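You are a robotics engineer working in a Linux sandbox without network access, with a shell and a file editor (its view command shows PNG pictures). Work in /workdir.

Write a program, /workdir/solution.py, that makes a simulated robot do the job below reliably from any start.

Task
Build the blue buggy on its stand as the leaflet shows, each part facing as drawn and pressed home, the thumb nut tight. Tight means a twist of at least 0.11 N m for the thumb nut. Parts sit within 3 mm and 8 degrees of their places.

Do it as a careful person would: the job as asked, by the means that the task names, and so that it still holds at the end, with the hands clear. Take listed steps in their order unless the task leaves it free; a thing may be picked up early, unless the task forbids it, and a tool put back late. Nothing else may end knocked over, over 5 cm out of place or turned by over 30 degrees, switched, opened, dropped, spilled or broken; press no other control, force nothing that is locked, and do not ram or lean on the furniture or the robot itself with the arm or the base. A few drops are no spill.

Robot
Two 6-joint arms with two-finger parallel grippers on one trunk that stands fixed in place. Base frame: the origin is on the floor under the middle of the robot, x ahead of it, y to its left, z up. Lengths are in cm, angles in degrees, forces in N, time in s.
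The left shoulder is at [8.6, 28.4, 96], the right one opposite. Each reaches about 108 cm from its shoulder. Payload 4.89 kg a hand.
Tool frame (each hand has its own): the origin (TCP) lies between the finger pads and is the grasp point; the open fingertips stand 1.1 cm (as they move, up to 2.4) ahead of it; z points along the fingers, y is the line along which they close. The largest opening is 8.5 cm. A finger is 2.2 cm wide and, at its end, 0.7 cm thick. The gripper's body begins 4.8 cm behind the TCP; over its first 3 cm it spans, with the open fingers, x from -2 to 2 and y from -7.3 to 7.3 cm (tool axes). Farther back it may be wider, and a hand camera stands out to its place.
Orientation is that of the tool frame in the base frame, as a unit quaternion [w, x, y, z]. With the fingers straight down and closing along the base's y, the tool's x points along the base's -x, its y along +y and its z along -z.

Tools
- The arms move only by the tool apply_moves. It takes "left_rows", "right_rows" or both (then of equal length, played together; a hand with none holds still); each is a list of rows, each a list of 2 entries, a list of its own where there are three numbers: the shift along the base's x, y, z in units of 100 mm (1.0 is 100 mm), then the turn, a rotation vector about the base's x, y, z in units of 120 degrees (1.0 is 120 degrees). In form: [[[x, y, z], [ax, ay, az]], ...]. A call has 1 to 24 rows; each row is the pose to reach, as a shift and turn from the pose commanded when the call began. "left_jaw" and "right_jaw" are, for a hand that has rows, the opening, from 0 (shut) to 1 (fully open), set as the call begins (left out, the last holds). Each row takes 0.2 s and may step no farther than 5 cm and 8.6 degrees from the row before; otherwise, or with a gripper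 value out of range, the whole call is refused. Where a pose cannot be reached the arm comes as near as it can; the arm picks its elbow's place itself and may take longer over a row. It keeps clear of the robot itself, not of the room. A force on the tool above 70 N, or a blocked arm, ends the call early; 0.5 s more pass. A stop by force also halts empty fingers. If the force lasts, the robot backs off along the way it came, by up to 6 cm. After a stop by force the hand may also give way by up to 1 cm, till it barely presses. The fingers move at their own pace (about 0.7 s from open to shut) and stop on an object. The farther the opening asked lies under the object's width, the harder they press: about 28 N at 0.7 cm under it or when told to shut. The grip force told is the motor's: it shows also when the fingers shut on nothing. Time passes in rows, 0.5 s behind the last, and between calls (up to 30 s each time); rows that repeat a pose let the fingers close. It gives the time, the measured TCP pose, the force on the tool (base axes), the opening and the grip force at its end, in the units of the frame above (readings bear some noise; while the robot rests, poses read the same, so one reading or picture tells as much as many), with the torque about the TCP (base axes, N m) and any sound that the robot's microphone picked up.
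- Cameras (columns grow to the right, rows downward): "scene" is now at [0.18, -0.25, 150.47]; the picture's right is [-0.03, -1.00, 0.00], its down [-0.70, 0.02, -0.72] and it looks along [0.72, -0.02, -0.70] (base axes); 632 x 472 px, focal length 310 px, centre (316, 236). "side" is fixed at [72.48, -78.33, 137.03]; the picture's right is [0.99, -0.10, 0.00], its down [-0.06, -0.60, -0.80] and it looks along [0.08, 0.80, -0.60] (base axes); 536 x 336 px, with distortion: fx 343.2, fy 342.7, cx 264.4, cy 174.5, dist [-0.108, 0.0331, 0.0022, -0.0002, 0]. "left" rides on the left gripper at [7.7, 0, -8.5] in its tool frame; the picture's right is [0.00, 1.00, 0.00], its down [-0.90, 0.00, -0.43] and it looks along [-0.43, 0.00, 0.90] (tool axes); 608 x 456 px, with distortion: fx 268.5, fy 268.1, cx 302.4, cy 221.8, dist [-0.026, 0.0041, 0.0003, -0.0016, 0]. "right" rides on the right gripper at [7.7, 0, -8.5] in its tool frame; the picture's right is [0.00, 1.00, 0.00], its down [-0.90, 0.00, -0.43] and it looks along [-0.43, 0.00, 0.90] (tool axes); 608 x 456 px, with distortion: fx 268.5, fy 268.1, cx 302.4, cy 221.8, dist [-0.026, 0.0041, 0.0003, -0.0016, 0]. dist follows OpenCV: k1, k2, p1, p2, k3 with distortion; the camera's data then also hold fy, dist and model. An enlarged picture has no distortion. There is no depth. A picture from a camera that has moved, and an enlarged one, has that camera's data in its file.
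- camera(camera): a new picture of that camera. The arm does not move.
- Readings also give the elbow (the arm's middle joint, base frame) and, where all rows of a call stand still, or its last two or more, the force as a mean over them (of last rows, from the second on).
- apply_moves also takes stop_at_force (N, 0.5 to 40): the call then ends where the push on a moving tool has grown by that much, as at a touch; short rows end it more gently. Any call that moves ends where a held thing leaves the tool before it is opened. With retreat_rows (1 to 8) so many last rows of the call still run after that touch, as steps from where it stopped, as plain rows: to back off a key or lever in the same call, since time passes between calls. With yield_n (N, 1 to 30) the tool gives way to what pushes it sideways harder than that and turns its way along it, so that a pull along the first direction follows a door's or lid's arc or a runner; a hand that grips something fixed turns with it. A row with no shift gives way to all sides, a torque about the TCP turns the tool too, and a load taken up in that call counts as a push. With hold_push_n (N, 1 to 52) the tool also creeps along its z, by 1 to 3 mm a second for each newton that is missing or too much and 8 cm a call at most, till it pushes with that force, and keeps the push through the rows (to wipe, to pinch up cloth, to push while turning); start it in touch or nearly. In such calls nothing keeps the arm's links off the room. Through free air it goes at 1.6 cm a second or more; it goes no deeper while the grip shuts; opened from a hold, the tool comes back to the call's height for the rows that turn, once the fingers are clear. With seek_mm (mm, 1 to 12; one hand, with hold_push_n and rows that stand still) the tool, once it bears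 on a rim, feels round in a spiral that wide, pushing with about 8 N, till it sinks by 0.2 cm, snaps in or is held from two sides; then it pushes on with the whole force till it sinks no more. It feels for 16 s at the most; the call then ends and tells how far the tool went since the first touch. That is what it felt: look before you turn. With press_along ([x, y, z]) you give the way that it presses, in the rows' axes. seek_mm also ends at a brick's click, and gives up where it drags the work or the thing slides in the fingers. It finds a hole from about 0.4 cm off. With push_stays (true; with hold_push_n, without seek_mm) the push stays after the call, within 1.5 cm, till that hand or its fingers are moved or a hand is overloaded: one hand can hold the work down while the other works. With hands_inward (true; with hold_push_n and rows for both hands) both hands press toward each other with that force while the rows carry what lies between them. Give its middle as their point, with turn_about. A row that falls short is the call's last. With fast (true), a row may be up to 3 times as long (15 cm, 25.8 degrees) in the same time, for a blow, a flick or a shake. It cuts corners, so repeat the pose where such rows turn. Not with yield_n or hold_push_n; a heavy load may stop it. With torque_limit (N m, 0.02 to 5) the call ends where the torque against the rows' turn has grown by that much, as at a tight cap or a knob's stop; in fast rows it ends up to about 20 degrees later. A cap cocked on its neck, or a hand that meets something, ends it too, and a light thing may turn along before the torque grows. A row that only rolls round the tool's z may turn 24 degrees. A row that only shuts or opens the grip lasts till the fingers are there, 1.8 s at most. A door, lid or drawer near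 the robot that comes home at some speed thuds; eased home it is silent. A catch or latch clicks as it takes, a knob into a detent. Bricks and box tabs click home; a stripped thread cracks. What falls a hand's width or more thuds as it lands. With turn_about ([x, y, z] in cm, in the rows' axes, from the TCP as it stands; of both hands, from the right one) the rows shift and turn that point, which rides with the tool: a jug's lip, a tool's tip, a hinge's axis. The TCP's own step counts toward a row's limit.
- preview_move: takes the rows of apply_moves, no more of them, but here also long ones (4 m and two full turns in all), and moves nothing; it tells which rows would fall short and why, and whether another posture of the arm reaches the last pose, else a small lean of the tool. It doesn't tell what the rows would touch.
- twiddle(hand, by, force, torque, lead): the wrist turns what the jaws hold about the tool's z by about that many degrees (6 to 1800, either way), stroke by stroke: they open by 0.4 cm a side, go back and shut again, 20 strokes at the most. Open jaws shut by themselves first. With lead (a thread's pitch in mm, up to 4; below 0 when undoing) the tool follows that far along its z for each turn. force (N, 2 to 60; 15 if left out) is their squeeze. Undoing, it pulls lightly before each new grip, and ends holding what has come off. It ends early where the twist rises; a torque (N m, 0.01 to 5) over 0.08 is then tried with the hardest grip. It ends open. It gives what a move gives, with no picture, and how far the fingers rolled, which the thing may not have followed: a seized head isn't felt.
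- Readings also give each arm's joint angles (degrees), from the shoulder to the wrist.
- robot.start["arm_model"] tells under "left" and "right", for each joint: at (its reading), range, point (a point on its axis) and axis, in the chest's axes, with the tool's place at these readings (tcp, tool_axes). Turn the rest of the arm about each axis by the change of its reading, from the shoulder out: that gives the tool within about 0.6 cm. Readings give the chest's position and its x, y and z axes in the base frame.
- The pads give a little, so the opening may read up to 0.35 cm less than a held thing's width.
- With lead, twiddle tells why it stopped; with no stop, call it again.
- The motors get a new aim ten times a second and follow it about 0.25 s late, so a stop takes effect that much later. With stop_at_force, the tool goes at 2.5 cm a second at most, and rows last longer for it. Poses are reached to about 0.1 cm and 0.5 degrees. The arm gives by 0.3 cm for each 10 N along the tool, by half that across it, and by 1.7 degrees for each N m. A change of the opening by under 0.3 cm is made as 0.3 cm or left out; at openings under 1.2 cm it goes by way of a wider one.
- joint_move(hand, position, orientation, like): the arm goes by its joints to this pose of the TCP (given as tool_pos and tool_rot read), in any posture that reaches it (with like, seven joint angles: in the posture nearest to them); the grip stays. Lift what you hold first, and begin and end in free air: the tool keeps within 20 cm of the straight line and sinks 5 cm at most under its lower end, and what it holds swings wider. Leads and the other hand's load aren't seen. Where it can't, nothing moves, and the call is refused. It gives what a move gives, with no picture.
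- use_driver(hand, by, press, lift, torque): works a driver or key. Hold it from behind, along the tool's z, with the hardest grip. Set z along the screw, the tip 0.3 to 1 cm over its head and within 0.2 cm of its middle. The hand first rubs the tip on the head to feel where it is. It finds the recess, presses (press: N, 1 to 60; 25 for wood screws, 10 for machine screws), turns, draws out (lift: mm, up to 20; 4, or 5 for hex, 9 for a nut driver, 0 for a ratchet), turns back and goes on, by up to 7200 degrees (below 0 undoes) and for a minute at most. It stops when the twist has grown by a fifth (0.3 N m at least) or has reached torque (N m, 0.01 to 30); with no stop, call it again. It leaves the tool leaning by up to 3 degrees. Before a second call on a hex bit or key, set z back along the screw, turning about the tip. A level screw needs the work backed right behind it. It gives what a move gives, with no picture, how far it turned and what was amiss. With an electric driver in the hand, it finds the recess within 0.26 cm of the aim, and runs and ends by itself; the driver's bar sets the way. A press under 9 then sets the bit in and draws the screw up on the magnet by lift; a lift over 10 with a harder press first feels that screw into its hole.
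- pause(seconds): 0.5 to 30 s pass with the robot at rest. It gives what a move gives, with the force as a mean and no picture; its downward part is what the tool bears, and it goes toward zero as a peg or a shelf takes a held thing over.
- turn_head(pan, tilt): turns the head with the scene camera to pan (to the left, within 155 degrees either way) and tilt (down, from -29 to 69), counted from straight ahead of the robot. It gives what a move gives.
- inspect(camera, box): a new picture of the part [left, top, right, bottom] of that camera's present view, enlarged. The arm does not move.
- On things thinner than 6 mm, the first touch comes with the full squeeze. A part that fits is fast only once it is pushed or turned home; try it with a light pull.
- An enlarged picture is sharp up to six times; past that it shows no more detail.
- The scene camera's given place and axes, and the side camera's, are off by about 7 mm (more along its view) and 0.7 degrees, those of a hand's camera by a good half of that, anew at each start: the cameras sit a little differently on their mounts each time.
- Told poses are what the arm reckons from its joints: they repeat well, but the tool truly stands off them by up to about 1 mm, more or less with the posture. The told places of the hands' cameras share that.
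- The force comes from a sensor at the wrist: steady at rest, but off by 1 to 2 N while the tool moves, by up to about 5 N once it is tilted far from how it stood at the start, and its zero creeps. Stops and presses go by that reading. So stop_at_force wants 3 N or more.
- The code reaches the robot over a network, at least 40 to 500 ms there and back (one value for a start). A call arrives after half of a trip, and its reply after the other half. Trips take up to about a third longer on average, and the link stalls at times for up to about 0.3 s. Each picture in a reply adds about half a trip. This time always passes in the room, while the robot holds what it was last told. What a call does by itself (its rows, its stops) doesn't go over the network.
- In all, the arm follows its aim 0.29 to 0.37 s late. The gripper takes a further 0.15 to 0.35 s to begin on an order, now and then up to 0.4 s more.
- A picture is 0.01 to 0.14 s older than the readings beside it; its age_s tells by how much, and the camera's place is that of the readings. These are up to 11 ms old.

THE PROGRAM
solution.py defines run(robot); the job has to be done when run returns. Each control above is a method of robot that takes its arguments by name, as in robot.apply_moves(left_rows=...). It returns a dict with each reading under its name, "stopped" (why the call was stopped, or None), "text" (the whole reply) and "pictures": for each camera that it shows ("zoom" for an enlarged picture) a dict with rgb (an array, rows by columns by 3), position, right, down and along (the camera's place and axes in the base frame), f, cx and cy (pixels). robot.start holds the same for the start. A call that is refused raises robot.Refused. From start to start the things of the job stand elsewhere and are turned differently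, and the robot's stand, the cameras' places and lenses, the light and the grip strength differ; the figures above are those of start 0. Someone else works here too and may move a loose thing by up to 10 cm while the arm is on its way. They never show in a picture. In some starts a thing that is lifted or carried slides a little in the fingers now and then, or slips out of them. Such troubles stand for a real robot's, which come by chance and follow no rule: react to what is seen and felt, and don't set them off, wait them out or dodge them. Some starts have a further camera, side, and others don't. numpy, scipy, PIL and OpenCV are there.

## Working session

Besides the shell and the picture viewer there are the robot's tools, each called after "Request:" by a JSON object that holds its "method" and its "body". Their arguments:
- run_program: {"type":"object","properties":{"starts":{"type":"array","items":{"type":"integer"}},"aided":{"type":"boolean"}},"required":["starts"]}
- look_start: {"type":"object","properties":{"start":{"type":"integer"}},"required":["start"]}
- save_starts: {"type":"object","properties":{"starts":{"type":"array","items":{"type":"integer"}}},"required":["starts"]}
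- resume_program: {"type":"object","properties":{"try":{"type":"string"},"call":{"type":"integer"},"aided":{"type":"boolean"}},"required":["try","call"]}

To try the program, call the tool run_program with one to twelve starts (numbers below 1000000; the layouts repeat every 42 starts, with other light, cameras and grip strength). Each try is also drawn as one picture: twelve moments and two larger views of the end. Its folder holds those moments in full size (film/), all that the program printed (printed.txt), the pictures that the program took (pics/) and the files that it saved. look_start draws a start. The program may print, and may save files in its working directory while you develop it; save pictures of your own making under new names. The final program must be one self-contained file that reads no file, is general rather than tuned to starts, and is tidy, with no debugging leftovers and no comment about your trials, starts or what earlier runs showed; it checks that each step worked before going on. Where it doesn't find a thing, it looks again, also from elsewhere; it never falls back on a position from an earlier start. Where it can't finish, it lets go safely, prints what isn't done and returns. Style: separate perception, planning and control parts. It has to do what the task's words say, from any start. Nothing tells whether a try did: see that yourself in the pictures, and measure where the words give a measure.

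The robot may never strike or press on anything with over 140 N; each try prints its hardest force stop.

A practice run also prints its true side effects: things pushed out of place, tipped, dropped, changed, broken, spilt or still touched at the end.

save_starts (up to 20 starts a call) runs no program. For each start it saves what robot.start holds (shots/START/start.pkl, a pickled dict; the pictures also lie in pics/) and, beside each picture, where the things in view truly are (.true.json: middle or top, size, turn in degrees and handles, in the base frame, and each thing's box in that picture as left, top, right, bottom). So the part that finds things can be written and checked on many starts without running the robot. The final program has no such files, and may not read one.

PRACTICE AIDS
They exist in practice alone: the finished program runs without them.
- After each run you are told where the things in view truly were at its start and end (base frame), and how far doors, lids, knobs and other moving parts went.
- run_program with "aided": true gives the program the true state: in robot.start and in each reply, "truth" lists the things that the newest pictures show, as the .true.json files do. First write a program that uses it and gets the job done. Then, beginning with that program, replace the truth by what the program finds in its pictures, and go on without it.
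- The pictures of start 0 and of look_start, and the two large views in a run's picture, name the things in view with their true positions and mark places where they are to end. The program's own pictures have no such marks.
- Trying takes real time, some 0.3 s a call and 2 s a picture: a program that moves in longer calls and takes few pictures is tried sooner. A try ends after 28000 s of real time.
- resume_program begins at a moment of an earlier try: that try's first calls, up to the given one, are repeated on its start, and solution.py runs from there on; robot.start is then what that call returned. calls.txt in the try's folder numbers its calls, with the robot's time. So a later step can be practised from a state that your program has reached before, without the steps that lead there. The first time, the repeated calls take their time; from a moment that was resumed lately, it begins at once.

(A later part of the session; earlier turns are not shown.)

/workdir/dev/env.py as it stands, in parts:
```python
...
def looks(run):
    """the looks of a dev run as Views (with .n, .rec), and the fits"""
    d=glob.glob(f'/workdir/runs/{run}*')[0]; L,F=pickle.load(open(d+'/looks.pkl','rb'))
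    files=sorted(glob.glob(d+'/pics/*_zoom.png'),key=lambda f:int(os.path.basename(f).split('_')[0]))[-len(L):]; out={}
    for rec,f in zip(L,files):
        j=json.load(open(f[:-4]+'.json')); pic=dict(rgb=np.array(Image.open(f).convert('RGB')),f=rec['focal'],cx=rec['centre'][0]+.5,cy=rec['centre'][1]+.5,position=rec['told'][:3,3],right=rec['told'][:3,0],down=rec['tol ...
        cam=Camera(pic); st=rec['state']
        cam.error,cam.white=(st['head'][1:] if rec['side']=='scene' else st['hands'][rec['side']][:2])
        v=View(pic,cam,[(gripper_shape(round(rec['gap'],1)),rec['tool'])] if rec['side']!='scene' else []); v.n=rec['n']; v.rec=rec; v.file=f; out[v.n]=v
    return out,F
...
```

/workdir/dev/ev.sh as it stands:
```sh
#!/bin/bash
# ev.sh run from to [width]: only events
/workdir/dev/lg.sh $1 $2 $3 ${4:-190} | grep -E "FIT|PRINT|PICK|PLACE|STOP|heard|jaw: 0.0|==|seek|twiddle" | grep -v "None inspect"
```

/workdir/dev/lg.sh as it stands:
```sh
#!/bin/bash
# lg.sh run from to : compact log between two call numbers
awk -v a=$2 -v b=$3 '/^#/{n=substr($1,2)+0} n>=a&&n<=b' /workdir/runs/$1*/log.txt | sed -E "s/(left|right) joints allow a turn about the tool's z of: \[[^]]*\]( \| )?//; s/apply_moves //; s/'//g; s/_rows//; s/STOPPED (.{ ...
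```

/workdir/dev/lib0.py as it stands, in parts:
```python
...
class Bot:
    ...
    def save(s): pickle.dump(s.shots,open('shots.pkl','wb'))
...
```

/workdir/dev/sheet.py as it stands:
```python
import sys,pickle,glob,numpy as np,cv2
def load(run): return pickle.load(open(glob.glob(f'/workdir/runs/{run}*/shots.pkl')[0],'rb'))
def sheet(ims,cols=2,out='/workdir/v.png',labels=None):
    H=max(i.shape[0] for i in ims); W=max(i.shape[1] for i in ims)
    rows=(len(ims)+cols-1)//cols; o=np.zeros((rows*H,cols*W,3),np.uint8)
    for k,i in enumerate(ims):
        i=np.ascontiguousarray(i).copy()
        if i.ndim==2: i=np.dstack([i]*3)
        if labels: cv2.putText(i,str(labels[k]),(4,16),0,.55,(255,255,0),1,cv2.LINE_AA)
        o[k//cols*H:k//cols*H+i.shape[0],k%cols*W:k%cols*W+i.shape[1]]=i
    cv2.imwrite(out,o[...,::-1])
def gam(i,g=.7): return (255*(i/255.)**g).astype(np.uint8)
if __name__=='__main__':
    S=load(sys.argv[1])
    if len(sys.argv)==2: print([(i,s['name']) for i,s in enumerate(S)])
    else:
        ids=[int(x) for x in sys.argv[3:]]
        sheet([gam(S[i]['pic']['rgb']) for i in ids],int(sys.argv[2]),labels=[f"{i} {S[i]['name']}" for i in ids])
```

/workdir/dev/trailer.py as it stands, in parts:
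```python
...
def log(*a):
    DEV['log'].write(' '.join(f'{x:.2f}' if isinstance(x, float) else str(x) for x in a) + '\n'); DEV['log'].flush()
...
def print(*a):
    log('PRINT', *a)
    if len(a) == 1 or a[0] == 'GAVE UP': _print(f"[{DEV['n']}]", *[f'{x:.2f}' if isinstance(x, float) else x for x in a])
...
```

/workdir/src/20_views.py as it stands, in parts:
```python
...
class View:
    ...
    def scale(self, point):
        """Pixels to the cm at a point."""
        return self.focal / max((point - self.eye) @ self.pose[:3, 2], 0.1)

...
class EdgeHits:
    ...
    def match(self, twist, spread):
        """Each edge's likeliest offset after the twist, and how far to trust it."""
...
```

View /workdir/v.png

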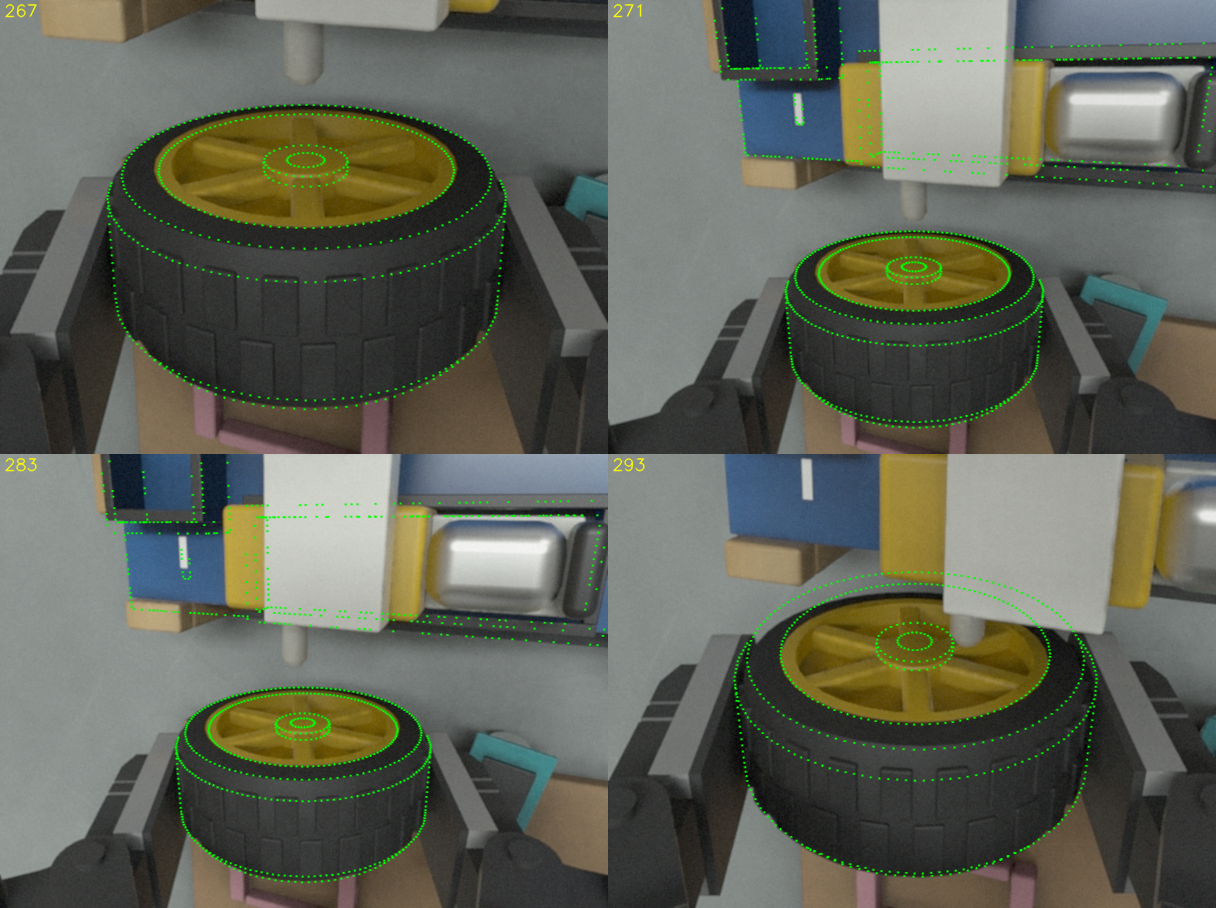

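```bash
cd /workdir; cat > dev/w4.py <<'E'
import re,glob,sys
for f in sorted(sum([glob.glob(f'/workdir/runs/{r}_start*/log.txt') for r in sys.argv[1:]],[])):
    on=False; print('==',f.split('/')[-2])
    for l in open(f):
        if l.startswith('===== install'): on='wheel' in l
        if not on: continue
        if 'FIT _line_up' in l: lu=l.split()[4:7]+[l[l.rindex('['):].strip()]
        if 'FIT find_in_hand' in l: ih=l[l.index(']')+1:].strip()
        if re.match(r'PRINT \w+ wheel left -?\d',l): print('  ',l[6:].strip(),'| inhand',ih,'| chassis',*lu)
        if 'FIT _check' in l and float(l.split(' e')[1][:4])>0.4: ck=l[l.index(']')+1:].strip(); 
        if 'FIT _check' in l and float(l.split(' e')[1][:4])>0.4 and 'first' not in dir(): pass
        if 'FIT _check' in l and float(l.split(' e')[1][:4])>0.4: print('        check',ck)
        if 'MISFIT' in l: mf=l
        if 'MISFIT' in l and 'FIT _check' in prev: print('        ',l.strip())
        prev=l
E
python3 dev/w4.py 018 | cut -c1-230
```

```text
== 018_start0
   right wheel left -0.00 | inhand e0.63 p0.59 n389 [83.27 -8.47 79.82] up [-0. -0.  1.] [ 0.   -0.   -0.   -0.05 -0.    0.05] | chassis e0.73 p0.61 n216 [-0.03 -0.08 -0.01  0.01  0.02 -0.03]
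        check e0.61 p0.73 n767 [83.3  -6.41 79.83] up [ 0.01 -0.01  1.  ] [-0.1  -0.11 -0.02  0.1  -0.47 -0.42]
        check e0.61 p0.73 n768 [83.3  -6.41 79.83] up [ 0.01 -0.01  1.  ] [-0.04  0.04 -0.03 -0.42 -0.58 -0.54]
         MISFIT right wheel [-0.04  0.05  0.66] [-0.04  0.04 -0.03 -0.39  0.   -0.54]
   left wheel left 0.86 | inhand e0.56 p0.76 n391 [83.31  8.17 79.81] up [-0.34 -0.    0.94] [ 0.    0.01 -0.02 -0.01 -0.   -0.07] | chassis e0.69 p0.53 n151 [-0.01  0.09 -0.01 -0.01  0.01  0.14]
   left wheel left 0.81 | inhand e0.56 p0.77 n391 [83.32  8.22 79.95] up [-0.35  0.01  0.94] [ 0.    0.01 -0.01 -0.04 -0.   -0.01] | chassis e0.71 p0.47 n157 [-0.04 -0.01 -0.01 -0.01  0.01  0.05]
   left wheel left 0.53 | inhand e0.56 p0.78 n391 [83.4   8.22 79.74] up [-0.34  0.    0.94] [ 0.01  0.01 -0.   -0.03 -0.01  0.04] | chassis e0.49 p0.38 n163 [ 0.1   0.1   0.07  0.01 -0.03 -0.04]
   left wheel left 0.12 | inhand e0.63 p0.61 n386 [83.75  7.79 79.84] up [-0.34 -0.    0.94] [-0.    0.    0.    0.06 -0.01 -0.02] | chassis e0.74 p0.49 n130 [ 0.01  0.01 -0.02 -0.01  0.    0.01]
        check e0.58 p0.70 n715 [83.78  5.77 79.82] up [-0.34 -0.    0.94] [ 0.01 -0.02  0.01 -0.05 -0.09  0.14]
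        check e0.58 p0.71 n715 [83.78  5.77 79.82] up [-0.35 -0.    0.93] [ 0.05 -0.05 -0.06  0.05 -0.78  0.29]
         MISFIT left wheel [-0.05  0.08  0.29] [ 0.05 -0.05 -0.06  0.05  0.    0.28]
== 018_start1
   right wheel left 0.04 | inhand e0.69 p0.52 n387 [83.3  -8.34 79.86] up [ 0. -0.  1.] [ 0.   -0.   -0.    0.01 -0.01  0.01] | chassis e0.78 p0.56 n214 [-0.06 -0.06 -0.01  0.02  0.01 -0.06]
        check e0.65 p0.72 n718 [83.44 -6.27 79.89] up [-0.01  0.    1.  ] [-0.    0.01 -0.05  1.13  0.39  0.06]
        check e0.65 p0.72 n718 [83.44 -6.27 79.89] up [-0.01  0.    1.  ] [ 0.04  0.06 -0.02  0.19  0.47  0.07]
         MISFIT right wheel [-0.06  0.04  0.2 ] [ 0.04  0.06 -0.02  0.19  0.    0.07]
   left wheel left 0.12 | inhand e0.64 p0.60 n380 [83.32  8.31 79.89] up [-0.34  0.01  0.94] [-0.    0.01  0.01 -0.08 -0.   -0.01] | chassis e0.71 p0.57 n115 [ 0.04  0.03 -0.   -0.02 -0.04  0.01]
        check e0.61 p0.72 n753 [83.45  6.21 79.87] up [-0.33 -0.01  0.94] [ 0.   -0.   -0.04 -0.03  0.34 -0.04]
        check e0.61 p0.72 n754 [83.45  6.21 79.87] up [-0.33 -0.01  0.94] [ 0.03 -0.05 -0.05  0.45  0.45 -0.13]
         MISFIT left wheel [-0.05  0.06  0.48] [ 0.03 -0.05 -0.05  0.45 -0.   -0.15]
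== 018_start11
   right wheel left 0.79 | inhand e0.59 p0.60 n389 [88.26 -3.18 79.85] up [ 0.  0. -1.] [-0.    0.   -0.    0.03  0.02  0.02] | chassis e0.74 p0.56 n227 [ 0.07 -0.12 -0.    0.01  0.01 -0.05]
   right wheel left -0.03 | inhand e0.65 p0.60 n385 [88.76 -2.87 79.92] up [-0.34  0.   -0.94] [-0.   -0.    0.    0.01  0.    0.04] | chassis e0.72 p0.30 n104 [-0.02  0.02  0.04 -0.01  0.    0.01]
        check e0.61 p0.68 n628 [88.78 -0.49 79.85] up [-0.36 -0.   -0.93] [ 0.08  0.08 -0.03  0.49 -1.42 -0.2 ]
        check e0.61 p0.68 n629 [88.78 -0.49 79.85] up [-0.36 -0.   -0.93] [-0.02  0.02 -0.05 -0.07 -1.38 -1.01]
         MISFIT right wheel [-0.02  0.06  1.02] [-0.02  0.02 -0.05 -0.11  0.   -1.01]
   left wheel left 0.73 | inhand e0.63 p0.75 n380 [88.38 14.03 79.87] up [-0.34 -0.    0.94] [-0.    0.   -0.   -0.01 -0.01 -0.01] | chassis e0.78 p0.50 n131 [-0.04  0.1  -0.01 -0.01  0.01  0.13]
   left wheel left 0.73 | inhand e0.63 p0.75 n380 [88.28 14.07 79.97] up [-0.34 -0.    0.94] [ 0.   -0.    0.   -0.03 -0.01  0.01] | chassis e0.81 p0.48 n154 [-0.03 -0.03 -0.03 -0.02  0.01  0.15]
   left wheel left 0.49 | inhand e0.63 p0.76 n380 [88.41 13.99 80.08] up [-0.34  0.    0.94] [-0.    0.   -0.   -0.06 -0.01 -0.03] | chassis e0.61 p0.39 n142 [ 0.05  0.12  0.02 -0.   -0.01  0.03]
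   left wheel left 0.50 | inhand e0.63 p0.75 n384 [88.36 14.01 79.89] up [ 0.34  0.   -0.94] [ 0.    0.   -0.01  0.01 -0.   -0.03] | chassis e0.62 p0.42 n153 [ 0.07  0.04  0.01 -0.01 -0.01 -0.01]
   left wheel left 0.69 | inhand e0.64 p0.75 n384 [88.62 13.78 79.87] up [ 0.34  0.   -0.94] [ 0.    0.   -0.01 -0.05 -0.02 -0.02] | chassis e0.84 p0.52 n154 [ 0.    0.02 -0.02 -0.01  0.01 -0.02]
   left wheel left 0.50 | inhand e0.64 p0.77 n384 [88.64 13.76 80.  ] up [ 0.34 -0.   -0.94] [ 0.    0.   -0.01 -0.02 -0.02 -0.01] | chassis e0.66 p0.49 n131 [-0.01  0.11 -0.03 -0.02  0.01  0.06]
   left wheel left 0.50 | inhand e0.63 p0.76 n384 [88.63 13.79 79.9 ] up [ 0.34  0.   -0.94] [ 0.    0.   -0.    0.01 -0.01  0.  ] | chassis e0.68 p0.43 n145 [ 0.07  0.07  0.01 -0.01 -0.01  0.03]
   left wheel left 0.76 | inhand e0.64 p0.74 n384 [88.78 13.58 79.88] up [ 0.34  0.   -0.94] [-0.    0.   -0.   -0.01 -0.01  0.  ] | chassis e0.85 p0.54 n162 [-0.02  0.   -0.02 -0.01  0.01  0.05]
   left wheel left 0.72 | inhand e0.64 p0.74 n384 [88.69 13.42 79.96] up [ 0.34 -0.   -0.94] [ 0.   -0.   -0.   -0.04 -0.01  0.  ] | chassis e0.83 p0.54 n143 [-0.05 -0.07 -0.04 -0.01  0.02 -0.04]
   left wheel left 0.50 | inhand e0.64 p0.76 n385 [88.98 13.46 80.05] up [ 0.34  0.   -0.94] [-0.   -0.    0.   -0.06 -0.01 -0.02] | chassis e0.63 p0.48 n148 [ 0.01  0.05  0.02  0.01  0.   -0.05]
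   left wheel left 0.66 | inhand e0.65 p0.76 n380 [88.98 13.33 79.82] up [-0.34 -0.    0.94] [ 0.01  0.01 -0.01 -0.03 -0.   -0.02] | chassis e0.84 p0.53 n146 [-0.01  0.01 -0.03 -0.01  0.01  0.05]
   left wheel left 0.72 | inhand e0.65 p0.75 n380 [89.01 13.24 80.01] up [-0.34 -0.    0.94] [-0.    0.   -0.   -0.02 -0.   -0.01] | chassis e0.84 p0.45 n145 [-0.02 -0.12 -0.02 -0.    0.01  0.  ]
   left wheel left 0.53 | inhand e0.64 p0.76 n380 [88.97 13.32 79.88] up [-0.33  0.    0.94] [ 0.    0.   -0.   -0.01 -0.    0.02] | chassis e0.59 p0.46 n145 [ 0.03 -0.01  0.01  0.   -0.   -0.02]
   left wheel left 0.72 | inhand e0.64 p0.76 n384 [89.24 13.11 79.87] up [ 0.34  0.   -0.94] [ 0.    0.   -0.01 -0.04 -0.01  0.02] | chassis e0.84 p0.55 n143 [-0.01 -0.01 -0.02 -0.    0.01  0.07]
   left wheel left 0.69 | inhand e0.64 p0.76 n384 [89.17 13.03 79.91] up [ 0.34 -0.   -0.94] [ 0.    0.   -0.   -0.06 -0.01 -0.02] | chassis e0.77 p0.48 n141 [-0.06 -0.07 -0.03 -0.01  0.02  0.05]
== 018_start2
   right wheel left 0.70 | inhand e0.52 p0.58 n391 [88.35 -3.28 79.88] up [0.34 0.02 0.94] [-0.01 -0.02  0.02  0.45  0.    0.09] | chassis e0.78 p0.52 n218 [ 0.02 -0.01  0.03  0.01 -0.   -0.03]
   right wheel left 0.75 | inhand e0.59 p0.66 n391 [88.29 -3.22 80.01] up [0.34 0.01 0.94] [-0.    0.    0.    0.06 -0.01  0.05] | chassis e0.67 p0.53 n175 [ 0.1   0.1   0.03 -0.01 -0.01  0.09]
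   right wheel left 0.74 | inhand e0.58 p0.68 n386 [88.39 -3.03 79.93] up [ 0.33 -0.    0.94] [ 0.    0.    0.    0.01 -0.02  0.01] | chassis e0.43 p0.39 n169 [ 0.1   0.18  0.03 -0.01 -0.01  0.08]
   right wheel left 0.83 | inhand e0.57 p0.68 n392 [88.82 -2.73 79.86] up [-0.34 -0.   -0.94] [ 0.01 -0.01 -0.01  0.02  0.01 -0.01] | chassis e0.74 p0.60 n167 [-0.02 -0.06 -0.01  0.02  0.02  0.02]
   right wheel left 0.86 | inhand e0.57 p0.69 n392 [88.72 -2.71 79.89] up [-0.33  0.   -0.94] [ 0.   -0.   -0.01  0.05  0.01  0.  ] | chassis e0.66 p0.51 n177 [ 0.01  0.09 -0.01 -0.02  0.01  0.13]
   right wheel left 0.84 | inhand e0.58 p0.69 n392 [89.36 -1.72 79.85] up [-0.34 -0.   -0.94] [ 0.   -0.   -0.01 -0.   -0.01  0.01] | chassis e0.74 p0.63 n169 [-0.02 -0.03 -0.01  0.01  0.01 -0.03]
   right wheel left 0.85 | inhand e0.56 p0.67 n390 [89.27 -1.66 79.86] up [-0.32 -0.   -0.95] [-0.    0.   -0.    0.05 -0.01  0.  ] | chassis e0.65 p0.52 n176 [-0.01  0.07 -0.01 -0.01  0.01  0.12]
   right wheel left 0.68 | inhand e0.59 p0.70 n390 [89.39 -1.59 80.01] up [-0.32  0.   -0.95] [ 0.   -0.   -0.    0.04 -0.    0.01] | chassis e0.45 p0.39 n179 [ 0.1   0.14  0.06 -0.02 -0.04  0.06]
   right wheel left 0.85 | inhand e0.58 p0.66 n392 [90.8   1.23 79.87] up [-0.34  0.   -0.94] [ 0.01 -0.   -0.01  0.02  0.   -0.03] | chassis e0.73 p0.65 n171 [ 0.01 -0.07  0.    0.01  0.01 -0.03]
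   right wheel left 0.80 | inhand e0.58 p0.67 n392 [90.71  1.27 80.13] up [-0.32  0.   -0.95] [ 0.   -0.   -0.    0.05  0.03  0.  ] | chassis e0.73 p0.60 n171 [ 0.05 -0.03  0.02  0.02 -0.   -0.03]
   right wheel left 0.79 | inhand e0.57 p0.66 n392 [90.78  1.34 79.98] up [-0.33  0.   -0.94] [ 0.   -0.01 -0.    0.03  0.   -0.02] | chassis e0.67 p0.60 n175 [ 0.08  0.04  0.03 -0.01 -0.01  0.09]
   right wheel left 0.77 | inhand e0.58 p0.66 n390 [90.82  1.41 79.9 ] up [-0.34  0.   -0.94] [ 0.    0.   -0.    0.02 -0.01 -0.01] | chassis e0.60 p0.48 n177 [ 0.08  0.13  0.05 -0.02 -0.02  0.17]
   right wheel left 0.50 | inhand e0.64 p0.63 n388 [90.76  1.25 79.89] up [-0.34 -0.   -0.94] [-0.   -0.   -0.   -0.01 -0.   -0.02] | chassis e0.60 p0.56 n233 [ 0.05  0.03  0.1  -0.01 -0.15  0.09]
        check e0.65 p0.70 n722 [90.64  3.44 79.82] up [-0.32 -0.01 -0.95] [ 0.1   0.03 -0.18  0.16  1.43  0.52]
        check e0.65 p0.69 n725 [90.65  3.44 79.82] up [-0.32 -0.01 -0.95] [ 0.07  0.06 -0.04 -0.93  1.26 -0.19]
         MISFIT right wheel [-0.04  0.09  0.61] [ 0.08  0.04 -0.04 -0.58  0.   -0.19]
   left wheel left 0.06 | inhand e0.71 p0.80 n391 [86.92 17.54 79.88] up [-0.34  0.    0.94] [ 0.    0.   -0.01 -0.05  0.   -0.01] | chassis e0.73 p0.57 n149 [-0.06  0.02 -0.02 -0.01  0.    0.17]
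        check e0.67 p0.69 n727 [87.45 15.52 79.86] up [-0.36 -0.    0.93] [-0.03  0.17 -0.01 -0.07 -0.87 -0.15]
        check e0.67 p0.70 n727 [87.45 15.52 79.86] up [-0.35 -0.    0.94] [ 0.01 -0.05 -0.04  0.26 -0.55  0.15]
         MISFIT left wheel [-0.05  0.04  0.19] [ 0.   -0.05 -0.04  0.11  0.    0.15]
== 018_start3
   right wheel left 0.06 | inhand e0.66 p0.85 n389 [ 83.45 -13.24  79.83] up [ 0. -0. -1.] [ 0.   -0.   -0.01 -0.04  0.   -0.01] | chassis e0.76 p0.60 n252 [-0.   -0.03  0.    0.01  0.02 -0.15]
        check e0.60 p0.69 n711 [ 83.45 -11.25  79.72] up [ 0.01 -0.   -1.  ] [ 0.    0.01 -0.11  0.21 -0.15 -0.49]
        check e0.60 p0.68 n710 [ 83.44 -11.25  79.72] up [-0. -0. -1.] [ 0.08  0.06 -0.08 -0.24 -0.03 -0.31]
         MISFIT right wheel [-0.06  0.11  0.38] [ 0.08  0.06 -0.08 -0.22  0.   -0.31]
   left wheel left 0.71 | inhand e0.60 p0.75 n394 [83.39  3.3  79.86] up [ 0.34 -0.   -0.94] [-0.    0.   -0.    0.07 -0.    0.  ] | chassis e0.78 p0.56 n163 [ 0.04 -0.02  0.   -0.01 -0.01  0.1 ]
   left wheel left 0.56 | inhand e0.60 p0.76 n394 [83.37  3.21 79.99] up [ 0.33 -0.   -0.94] [ 0.    0.   -0.    0.01 -0.   -0.04] | chassis e0.61 p0.48 n132 [ 0.04  0.06 -0.   -0.01 -0.01  0.09]
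   left wheel left 0.04 | inhand e0.67 p0.61 n388 [83.68  3.02 79.8 ] up [-0.34 -0.    0.94] [-0.    0.    0.   -0.03 -0.01  0.02] | chassis e0.80 p0.53 n125 [ 0.01  0.03 -0.02 -0.03 -0.04 -0.02]
        check e0.64 p0.73 n719 [83.74  0.93 79.76] up [-0.35 -0.    0.94] [-0.01  0.03 -0.06  0.04 -0.08 -0.02]
        check e0.64 p0.73 n719 [83.74  0.93 79.76] up [-0.34 -0.    0.94] [ 0.06 -0.05 -0.05  0.27 -0.17  0.19]
         MISFIT left wheel [-0.05  0.08  0.34] [ 0.06 -0.05 -0.05  0.28  0.    0.19]
== 018_start5
   right wheel left 0.69 | inhand e0.54 p0.57 n386 [88.37 -8.4  79.85] up [ 0.34 -0.    0.94] [-0.    0.    0.    0.02  0.    0.03] | chassis e0.79 p0.43 n183 [-0.02 -0.05 -0.04  0.02 -0.03  0.01]
   right wheel left 0.68 | inhand e0.55 p0.59 n386 [88.33 -8.34 79.87] up [ 0.35 -0.    0.94] [ 0.    0.   -0.01  0.01  0.    0.04] | chassis e0.79 p0.48 n185 [-0.05 -0.    0.   -0.03 -0.05  0.07]
   right wheel left 0.67 | inhand e0.56 p0.67 n392 [88.97 -7.92 79.83] up [-0.34 -0.   -0.94] [ 0.   -0.01 -0.01  0.    0.    0.02] | chassis e0.71 p0.63 n177 [ 0.04 -0.04  0.03 -0.01 -0.01  0.1 ]
== 018_start7
   right wheel left 0.06 | inhand e0.67 p0.60 n389 [83.37 -8.34 79.82] up [0.34 0.01 0.94] [ 0.   -0.    0.    0.12 -0.02  0.01] | chassis e0.80 p0.55 n155 [ 0.12 -0.04  0.03 -0.   -0.02 -0.02]
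        check e0.64 p0.70 n728 [83.5  -6.28 79.7 ] up [ 0.36 -0.01  0.93] [ 0.04  0.   -0.11  0.19 -0.91 -0.28]
        check e0.64 p0.71 n728 [83.5  -6.28 79.7 ] up [ 0.36 -0.01  0.93] [ 0.07  0.06 -0.05 -0.42 -0.94 -0.28]
         MISFIT right wheel [-0.06  0.09  0.5 ] [ 0.07  0.06 -0.05 -0.42  0.   -0.28]
   left wheel left 0.75 | inhand e0.57 p0.54 n384 [83.31  8.28 79.86] up [ 0.35  0.   -0.94] [-0.    0.    0.   -0.04 -0.02 -0.03] | chassis e0.82 p0.55 n128 [ 0.02  0.    0.01 -0.03 -0.01  0.03]
   left wheel left 0.66 | inhand e0.57 p0.54 n384 [83.35  8.24 79.96] up [ 0.34  0.   -0.94] [ 0.    0.01 -0.   -0.01 -0.01  0.01] | chassis e0.81 p0.51 n128 [-0.   -0.02  0.02 -0.01 -0.01  0.01]
   left wheel left 0.57 | inhand e0.57 p0.55 n384 [83.59  8.17 79.87] up [ 0.34  0.   -0.94] [ 0.   -0.   -0.   -0.02 -0.01 -0.  ] | chassis e0.77 p0.49 n126 [ 0.05 -0.02  0.09  0.03 -0.05 -0.07]
   left wheel left 0.77 | inhand e0.54 p0.71 n333 [83.67  7.96 79.8 ] up [-0.    0.01 -1.  ] [-0.    0.   -0.01 -0.07 -0.02  0.04] | chassis e0.72 p0.56 n131 [ 0.02  0.04 -0.01 -0.01  0.05 -0.05]
   left wheel left 0.72 | inhand e0.54 p0.70 n339 [83.79  7.98 79.86] up [ 0.01  0.   -1.  ] [-0.    0.01 -0.   -0.03 -0.01  0.05] | chassis e0.73 p0.56 n140 [-0.02 -0.03 -0.04 -0.03  0.06 -0.08]
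   left wheel left 0.73 | inhand e0.54 p0.71 n325 [83.69  7.82 79.71] up [-0.02  0.01 -1.  ] [ 0.    0.   -0.   -0.09 -0.    0.04] | chassis e0.61 p0.54 n142 [ 0.08 -0.14 -0.04 -0.01  0.04 -0.13]
   left wheel left 0.72 | inhand e0.53 p0.71 n332 [83.98  7.81 79.68] up [-0.02  0.01 -1.  ] [-0.    0.    0.   -0.05 -0.   -0.02] | chassis e0.57 p0.51 n142 [ 0.14 -0.24 -0.08 -0.02  0.05 -0.19]
   left wheel left 0.05 | inhand e0.75 p0.86 n389 [84.05  7.59 79.82] up [-0.  0. -1.] [-0.   -0.   -0.   -0.01 -0.    0.03] | chassis e0.65 p0.24 n256 [-0.01 -0.02 -0.01  0.   -0.03 -0.2 ]
        check e0.64 p0.69 n647 [84.05  5.39 79.82] up [ 0.01  0.   -1.  ] [ 0.02  0.02  0.04 -0.49 -0.9  -0.3 ]
        check e0.64 p0.69 n647 [84.05  5.39 79.82] up [ 0.02  0.   -1.  ] [ 0.02 -0.07 -0.07 -0.28 -0.87  0.2 ]
         MISFIT left wheel [-0.07  0.08  0.3 ] [ 0.02 -0.07 -0.07 -0.24 -0.    0.19]
== 018_start8
   right wheel left 0.07 | inhand e0.64 p0.53 n387 [83.32 -8.28 79.79] up [-0.  0.  1.] [-0.   -0.   -0.   -0.06  0.    0.03] | chassis e0.72 p0.56 n210 [ 0.04 -0.08 -0.01  0.02  0.02  0.01]
        check e0.58 p0.72 n737 [83.37 -6.26 79.77] up [ 0.02 -0.01  1.  ] [-0.06 -0.04 -0.02  0.2  -0.99 -0.71]
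        check e0.57 p0.72 n741 [83.37 -6.26 79.77] up [ 0.02 -0.01  1.  ] [ 0.04  0.06 -0.06 -0.55 -1.22 -0.5 ]
         MISFIT right wheel [-0.07  0.08  0.72] [ 0.04  0.07 -0.06 -0.52  0.   -0.49]
   left wheel left 0.10 | inhand e0.67 p0.86 n400 [83.32  8.28 79.78] up [ 0.35 -0.   -0.94] [-0.   -0.   -0.    0.03 -0.   -0.02] | chassis e0.79 p0.49 n140 [ 0.06  0.01  0.03 -0.   -0.01  0.07]
        check e0.58 p0.65 n800 [83.41  6.27 79.85] up [ 0.33  0.04 -0.94] [-0.07  0.06  0.02 -2.98  0.33  0.42]
        check e0.65 p0.66 n800 [83.37  6.35 79.88] up [ 0.34  0.   -0.94] [-0.03  0.02  0.13 -0.01 -0.15 -0.22]
         MISFIT left wheel [0.02 0.14 0.22] [-0.03  0.02  0.13 -0.01  0.   -0.22]
```

```bash
cd /workdir; cat > dev/w5.py <<'E'
from env import *
import re
ims=[]
for run in ('018_start0','018_start1','018_start3','018_start5','018_start7','018_start8','018_start2','018_start11'):
    V,F=looks(run); on=False; seen=set()
    for l in open(f'/workdir/runs/{run}/log.txt'):
        if l.startswith('===== install'): on='wheel' in l
        if not on: continue
        if 'PICK' in l: new=True; pk=l
        if 'FIT find_in_hand' in l: n=int(re.search(r'\[(\d+)\]',l)[1]); (first:=n) if 0 else None
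        if 'FIT find_in_hand' in l and V[n].scale(V[n].rec['tool'][:3,3])>60: close=n
        m=re.match(r'PRINT (\w+) wheel left (-?[\d.]+)',l)
        if m and new:
            new=False; v=V[close]; im=gam(v.rgb.astype(np.uint8)).copy(); im=cv2.resize(im,(405,304),interpolation=cv2.INTER_AREA)
            cv2.putText(im,f'{run[4:]} {close} {m[1]} {m[2]}',(4,18),0,.6,(255,255,0),2); ims.append(im); print(run,close,m[1],m[2],pk.strip()[17:],v.rec['grip'][:3].round(2).tolist())
ims=ims[:20]+[ims[0]*0]*(20-len(ims))
Image.fromarray(np.vstack([np.hstack(ims[i:i+4]) for i in range(0,20,4)])).save('/workdir/v.png')
E
cd dev; python3 w5.py | cut -c1-200
```

```text
018_start0 231 right -0.00 right cost 2.5 hold 0.7 w 5.60 open 7.1 tilt 15 at [ 0.   -0.68  1.36] [[0.0, 0.97, 0.25, 0.4], [1.0, -0.0, 0.0, 0.01], [0.0, 0.25, -0.97, 1.51]]
018_start0 267 left 0.86 eft cost 2.5 hold 0.6 w 5.60 open 7.1 tilt 7 at [ 0.   -0.71  0.81] [[-0.0, 0.99, 0.14, 0.6], [1.0, 0.0, 0.0, -0.02], [-0.0, 0.14, -0.99, 0.96]]
018_start0 353 left 0.12 eft cost 2.5 hold 0.6 w 5.60 open 7.1 tilt 7 at [ 0.   -0.76  1.2 ] [[0.0, -0.99, -0.13, -0.64], [-1.0, -0.0, -0.0, -0.02], [0.0, 0.13, -0.99, 1.29]]Traceback (most recent call last):
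  File "/workdir/dev/w5.py", line 11, in <module>
    if 'FIT find_in_hand' in l and V[n].scale(V[n].rec['tool'][:3,3])>60: close=n
                                   ~^^^
KeyError: 211
```

View /workdir/v.png

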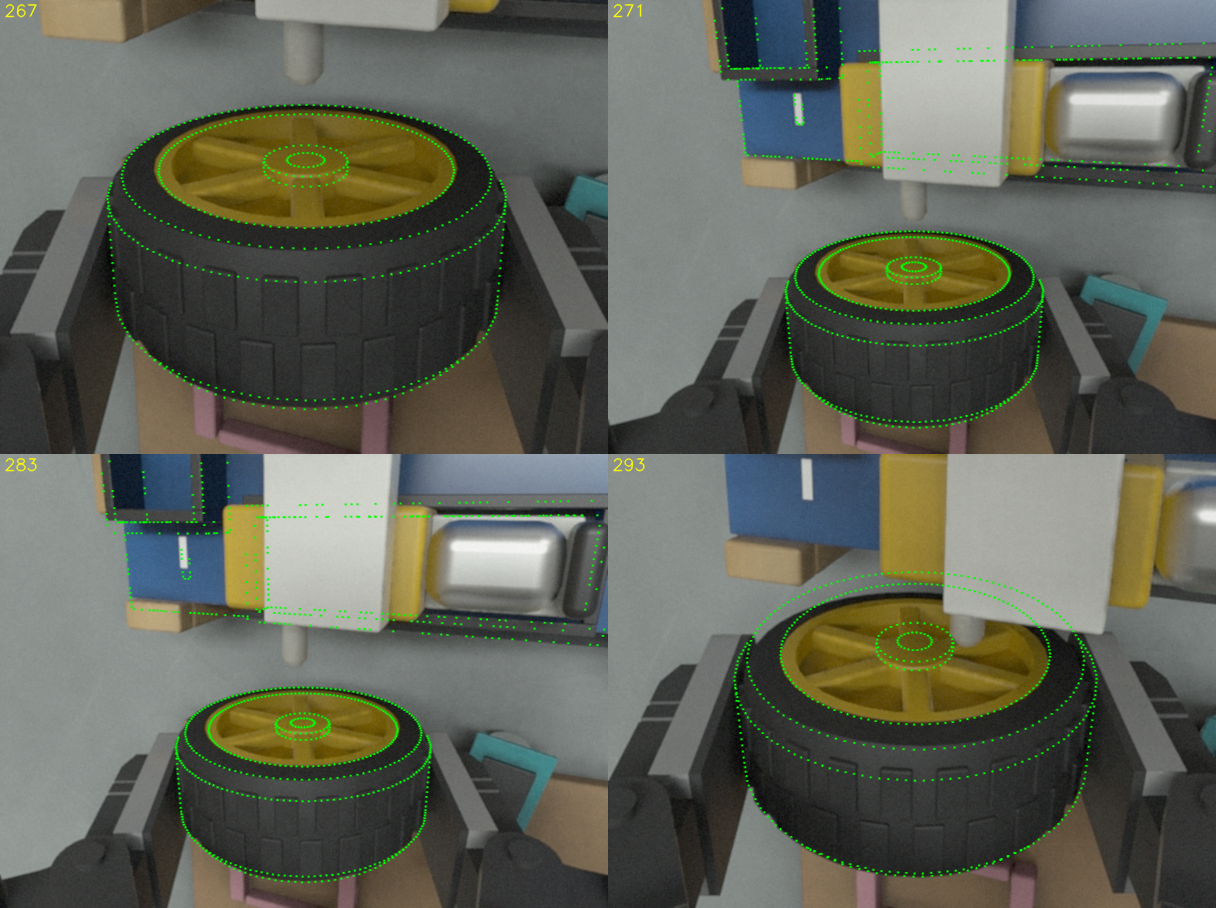

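```bash
cd /workdir/dev; sed -i "s#glob.glob(f'/workdir/runs/{run}\*')\[0\]#f'/workdir/runs/{run}'#g" env.py; grep -n "runs/" env.py lg.sh ev.sh | cut -c1-160; python3 w5.py | cut -c1-200
```

```text
env.py:26:    d=f'/workdir/runs/{run}'; L,F=pickle.load(open(d+'/looks.pkl','rb'))
env.py:44:    d=f'/workdir/runs/{run}'; L,F=pickle.load(open(d+'/looks.pkl','rb'))
lg.sh:3:awk -v a=$2 -v b=$3 '/^#/{n=substr($1,2)+0} n>=a&&n<=b' /workdir/runs/$1*/log.txt | sed -E "s/(left|right) joints allow a turn about the tool's z of: \[
018_start0 231 right -0.00 right cost 2.5 hold 0.7 w 5.60 open 7.1 tilt 15 at [ 0.   -0.68  1.36] [[0.0, 0.97, 0.25, 0.4], [1.0, -0.0, 0.0, 0.01], [0.0, 0.25, -0.97, 1.51]]
018_start0 267 left 0.86 eft cost 2.5 hold 0.6 w 5.60 open 7.1 tilt 7 at [ 0.   -0.71  0.81] [[-0.0, 0.99, 0.14, 0.6], [1.0, 0.0, 0.0, -0.02], [-0.0, 0.14, -0.99, 0.96]]
018_start0 353 left 0.12 eft cost 2.5 hold 0.6 w 5.60 open 7.1 tilt 7 at [ 0.   -0.76  1.2 ] [[0.0, -0.99, -0.13, -0.64], [-1.0, -0.0, -0.0, -0.02], [0.0, 0.13, -0.99, 1.29]]
018_start1 211 right 0.04 right cost 2.5 hold 0.7 w 5.60 open 7.1 tilt 15 at [ 0.   -0.68  1.36] [[0.0, 0.97, 0.26, 0.31], [1.0, -0.0, -0.0, 0.02], [0.0, 0.26, -0.97, 1.51]]
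018_start1 245 left 0.12 eft cost 2.5 hold 0.6 w 5.60 open 7.1 tilt 7 at [ 0.   -0.71  0.81] [[0.0, -0.99, -0.13, -0.6], [-1.0, -0.0, -0.0, 0.03], [-0.0, 0.13, -0.99, 0.84]]
018_start3 219 right 0.06 right cost 3.7 hold 0.6 w 5.60 open 7.1 tilt 22 at [ 0.   -0.57 -1.38] [[0.0, 0.92, -0.38, -0.05], [-1.0, 0.0, 0.0, 0.02], [0.0, 0.38, 0.92, 1.47]]
018_start3 254 left 0.71 eft cost 2.6 hold 0.6 w 5.60 open 7.1 tilt 8 at [ 0.   -0.71 -0.81] [[-0.0, 0.99, -0.13, 0.53], [-1.0, -0.0, 0.0, 0.01], [-0.0, 0.13, 0.99, 0.84]]
018_start3 346 left 0.04 eft cost 2.5 hold 0.6 w 5.60 open 7.1 tilt 7 at [ 0.   -0.76  1.2 ] [[-0.0, -0.99, -0.13, -0.56], [-1.0, 0.0, 0.0, 0.01], [-0.0, 0.13, -0.99, 1.29]]
018_start5 245 right 0.69 right cost 3.2 hold 0.6 w 5.60 open 7.1 tilt 8 at [ 0.   -0.71  0.81] [[-0.0, -0.99, -0.13, -0.6], [-1.0, 0.0, -0.0, 0.01], [0.0, 0.13, -0.99, 0.94]]
018_start5 328 right 0.67 right cost 2.8 hold 0.2 w 5.60 open 7.1 tilt 8 at [ 0.   -0.47 -1.24] [[-0.0, 0.99, -0.13, 0.33], [-1.0, -0.0, 0.0, 0.0], [0.0, 0.13, 0.99, 1.33]]
018_start7 243 right 0.06 right cost 2.5 hold 0.6 w 5.60 open 7.1 tilt 8 at [ 0.   -0.71  0.81] [[0.0, -0.99, -0.12, -0.65], [-1.0, -0.0, -0.0, 0.02], [0.0, 0.12, -0.99, 0.84]]
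018_start7 279 left 0.75 eft cost 2.5 hold 0.6 w 5.60 open 7.1 tilt 7 at [ 0.   -0.71 -0.81] [[0.0, -0.99, 0.13, -0.59], [1.0, 0.0, 0.0, 0.01], [-0.0, 0.13, 0.99, 0.9]]
018_start7 345 left 0.77 eft cost 7.1 hold 1.2 w 5.60 open 7.1 tilt 43 at [ 0.   -0.25 -1.4 ] [[-0.0, 0.97, 0.26, 0.58], [-1.0, -0.0, -0.0, -0.0], [0.0, -0.26, 0.97, 1.31]]
018_start7 412 left 0.05 eft cost 3.9 hold 0.2 w 5.60 open 6.2 tilt 35 at [ 0.   -1.01 -1.14] [[0.01, 0.86, -0.5, 0.29], [-1.0, 0.02, -0.0, 0.01], [0.01, 0.5, 0.86, 1.46]]
018_start8 235 right 0.07 right cost 2.5 hold 0.7 w 5.60 open 7.1 tilt 15 at [ 0.   -0.68  1.36] [[-0.0, 0.97, 0.26, 0.31], [1.0, 0.0, -0.0, 0.02], [-0.0, 0.26, -0.97, 1.47]]
018_start8 268 left 0.10 eft cost 2.5 hold 0.6 w 5.60 open 7.1 tilt 8 at [ 0.   -0.71 -0.81] [[0.0, 0.99, -0.13, 0.6], [-1.0, 0.0, -0.0, -0.03], [0.0, 0.13, 0.99, 0.84]]
018_start2 222 right 0.70 right cost 3.7 hold 0.6 w 5.60 open 7.1 tilt 22 at [ 0.   -0.76  1.2 ] [[-0.0, -0.99, -0.13, -0.66], [-1.0, 0.0, -0.0, 0.04], [0.0, 0.13, -0.99, 1.31]]
018_start2 307 right 0.75 right cost 2.5 hold 0.6 w 5.60 open 7.1 tilt 7 at [ 0.   -0.76  1.2 ] [[0.0, 0.99, 0.12, 0.65], [1.0, -0.0, -0.0, 0.04], [0.0, 0.12, -0.99, 1.27]]
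018_start2 389 right 0.83 right cost 2.5 hold 0.6 w 5.60 open 7.1 tilt 8 at [ 0.   -0.76 -1.2 ] [[-0.0, 0.99, -0.13, 0.59], [-1.0, -0.0, -0.0, 0.03], [-0.0, 0.13, 0.99, 1.33]]
018_start2 468 right 0.84 right cost 2.5 hold 0.6 w 5.60 open 7.1 tilt 8 at [ 0.   -0.76 -1.2 ] [[-0.0, 0.99, -0.13, 0.61], [-1.0, -0.0, -0.0, 0.03], [-0.0, 0.13, 0.99, 1.32]]
018_start2 558 right 0.85 right cost 2.6 hold 0.6 w 5.60 open 7.1 tilt 7 at [ 0.   -0.76 -1.2 ] [[-0.0, 0.99, -0.13, 0.62], [-1.0, -0.0, 0.0, 0.03], [-0.0, 0.13, 0.99, 1.32]]
018_start2 616 right 0.50 right cost 2.6 hold 0.6 w 5.60 open 7.1 tilt 7 at [ 0.   -0.76 -1.2 ] [[0.0, -0.99, 0.13, -0.63], [1.0, 0.0, 0.0, 0.03], [-0.0, 0.13, 0.99, 1.28]]
018_start2 658 left 0.06 eft cost 3.2 hold 0.6 w 5.60 open 7.1 tilt 8 at [ 0.   -0.76  1.2 ] [[-0.0, 0.99, 0.13, 0.64], [1.0, 0.0, -0.0, 0.01], [-0.0, 0.13, -0.99, 1.33]]
018_start11 234 right 0.79 right cost 4.0 hold 0.7 w 5.60 open 7.1 tilt 26 at [ 0.   -0.68 -1.36] [[0.0, 0.96, -0.27, 0.36], [-1.0, 0.0, -0.0, 0.1], [0.0, 0.27, 0.96, 1.54]]
018_start11 309 right -0.03 right cost 2.8 hold 0.4 w 5.60 open 7.1 tilt 23 at [ 0.   -0.85 -1.26] [[0.0, -0.92, 0.38, -0.33], [1.0, 0.0, -0.0, 0.11], [0.0, 0.38, 0.92, 1.46]]
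018_start11 343 left 0.73 eft cost 2.5 hold 0.6 w 5.60 open 7.1 tilt 8 at [ 0.   -0.76  1.2 ] [[0.0, 0.99, 0.13, 0.56], [1.0, -0.0, 0.0, 0.02], [0.0, 0.13, -0.99, 1.27]]
018_start11 432 left 0.50 eft cost 2.5 hold 0.6 w 5.60 open 7.1 tilt 8 at [ 0.   -0.76 -1.2 ] [[-0.0, 0.99, -0.13, 0.57], [-1.0, -0.0, 0.0, 0.02], [0.0, 0.13, 0.99, 1.28]]
018_start11 510 left 0.69 eft cost 2.5 hold 0.6 w 5.60 open 7.1 tilt 8 at [ 0.   -0.74 -1.  ] [[-0.0, 0.99, -0.13, 0.64], [-1.0, -0.0, -0.0, 0.02], [-0.0, 0.13, 0.99, 1.14]]
018_start11 593 left 0.50 eft cost 2.5 hold 0.6 w 5.60 open 7.1 tilt 7 at [ 0.   -0.74 -1.  ] [[0.0, 0.99, -0.13, 0.58], [-1.0, 0.0, -0.0, 0.02], [-0.0, 0.13, 0.99, 1.09]]
018_start11 671 left 0.76 eft cost 2.5 hold 0.6 w 5.60 open 7.1 tilt 8 at [ 0.   -0.76 -1.2 ] [[-0.0, 0.99, -0.13, 0.64], [-1.0, -0.0, -0.0, 0.02], [-0.0, 0.13, 0.99, 1.3]]
018_start11 761 left 0.66 eft cost 2.5 hold 0.6 w 5.60 open 7.1 tilt 8 at [ 0.   -0.71  0.81] [[-0.0, 0.99, 0.13, 0.62], [1.0, 0.0, 0.0, 0.02], [-0.0, 0.13, -0.99, 0.95]]
018_start11 851 left 0.72 eft cost 2.5 hold 0.6 w 5.60 open 7.1 tilt 8 at [ 0.   -0.76 -1.2 ] [[-0.0, 0.99, -0.12, 0.63], [-1.0, -0.0, -0.0, 0.02], [-0.0, 0.12, 0.99, 1.32]]
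```

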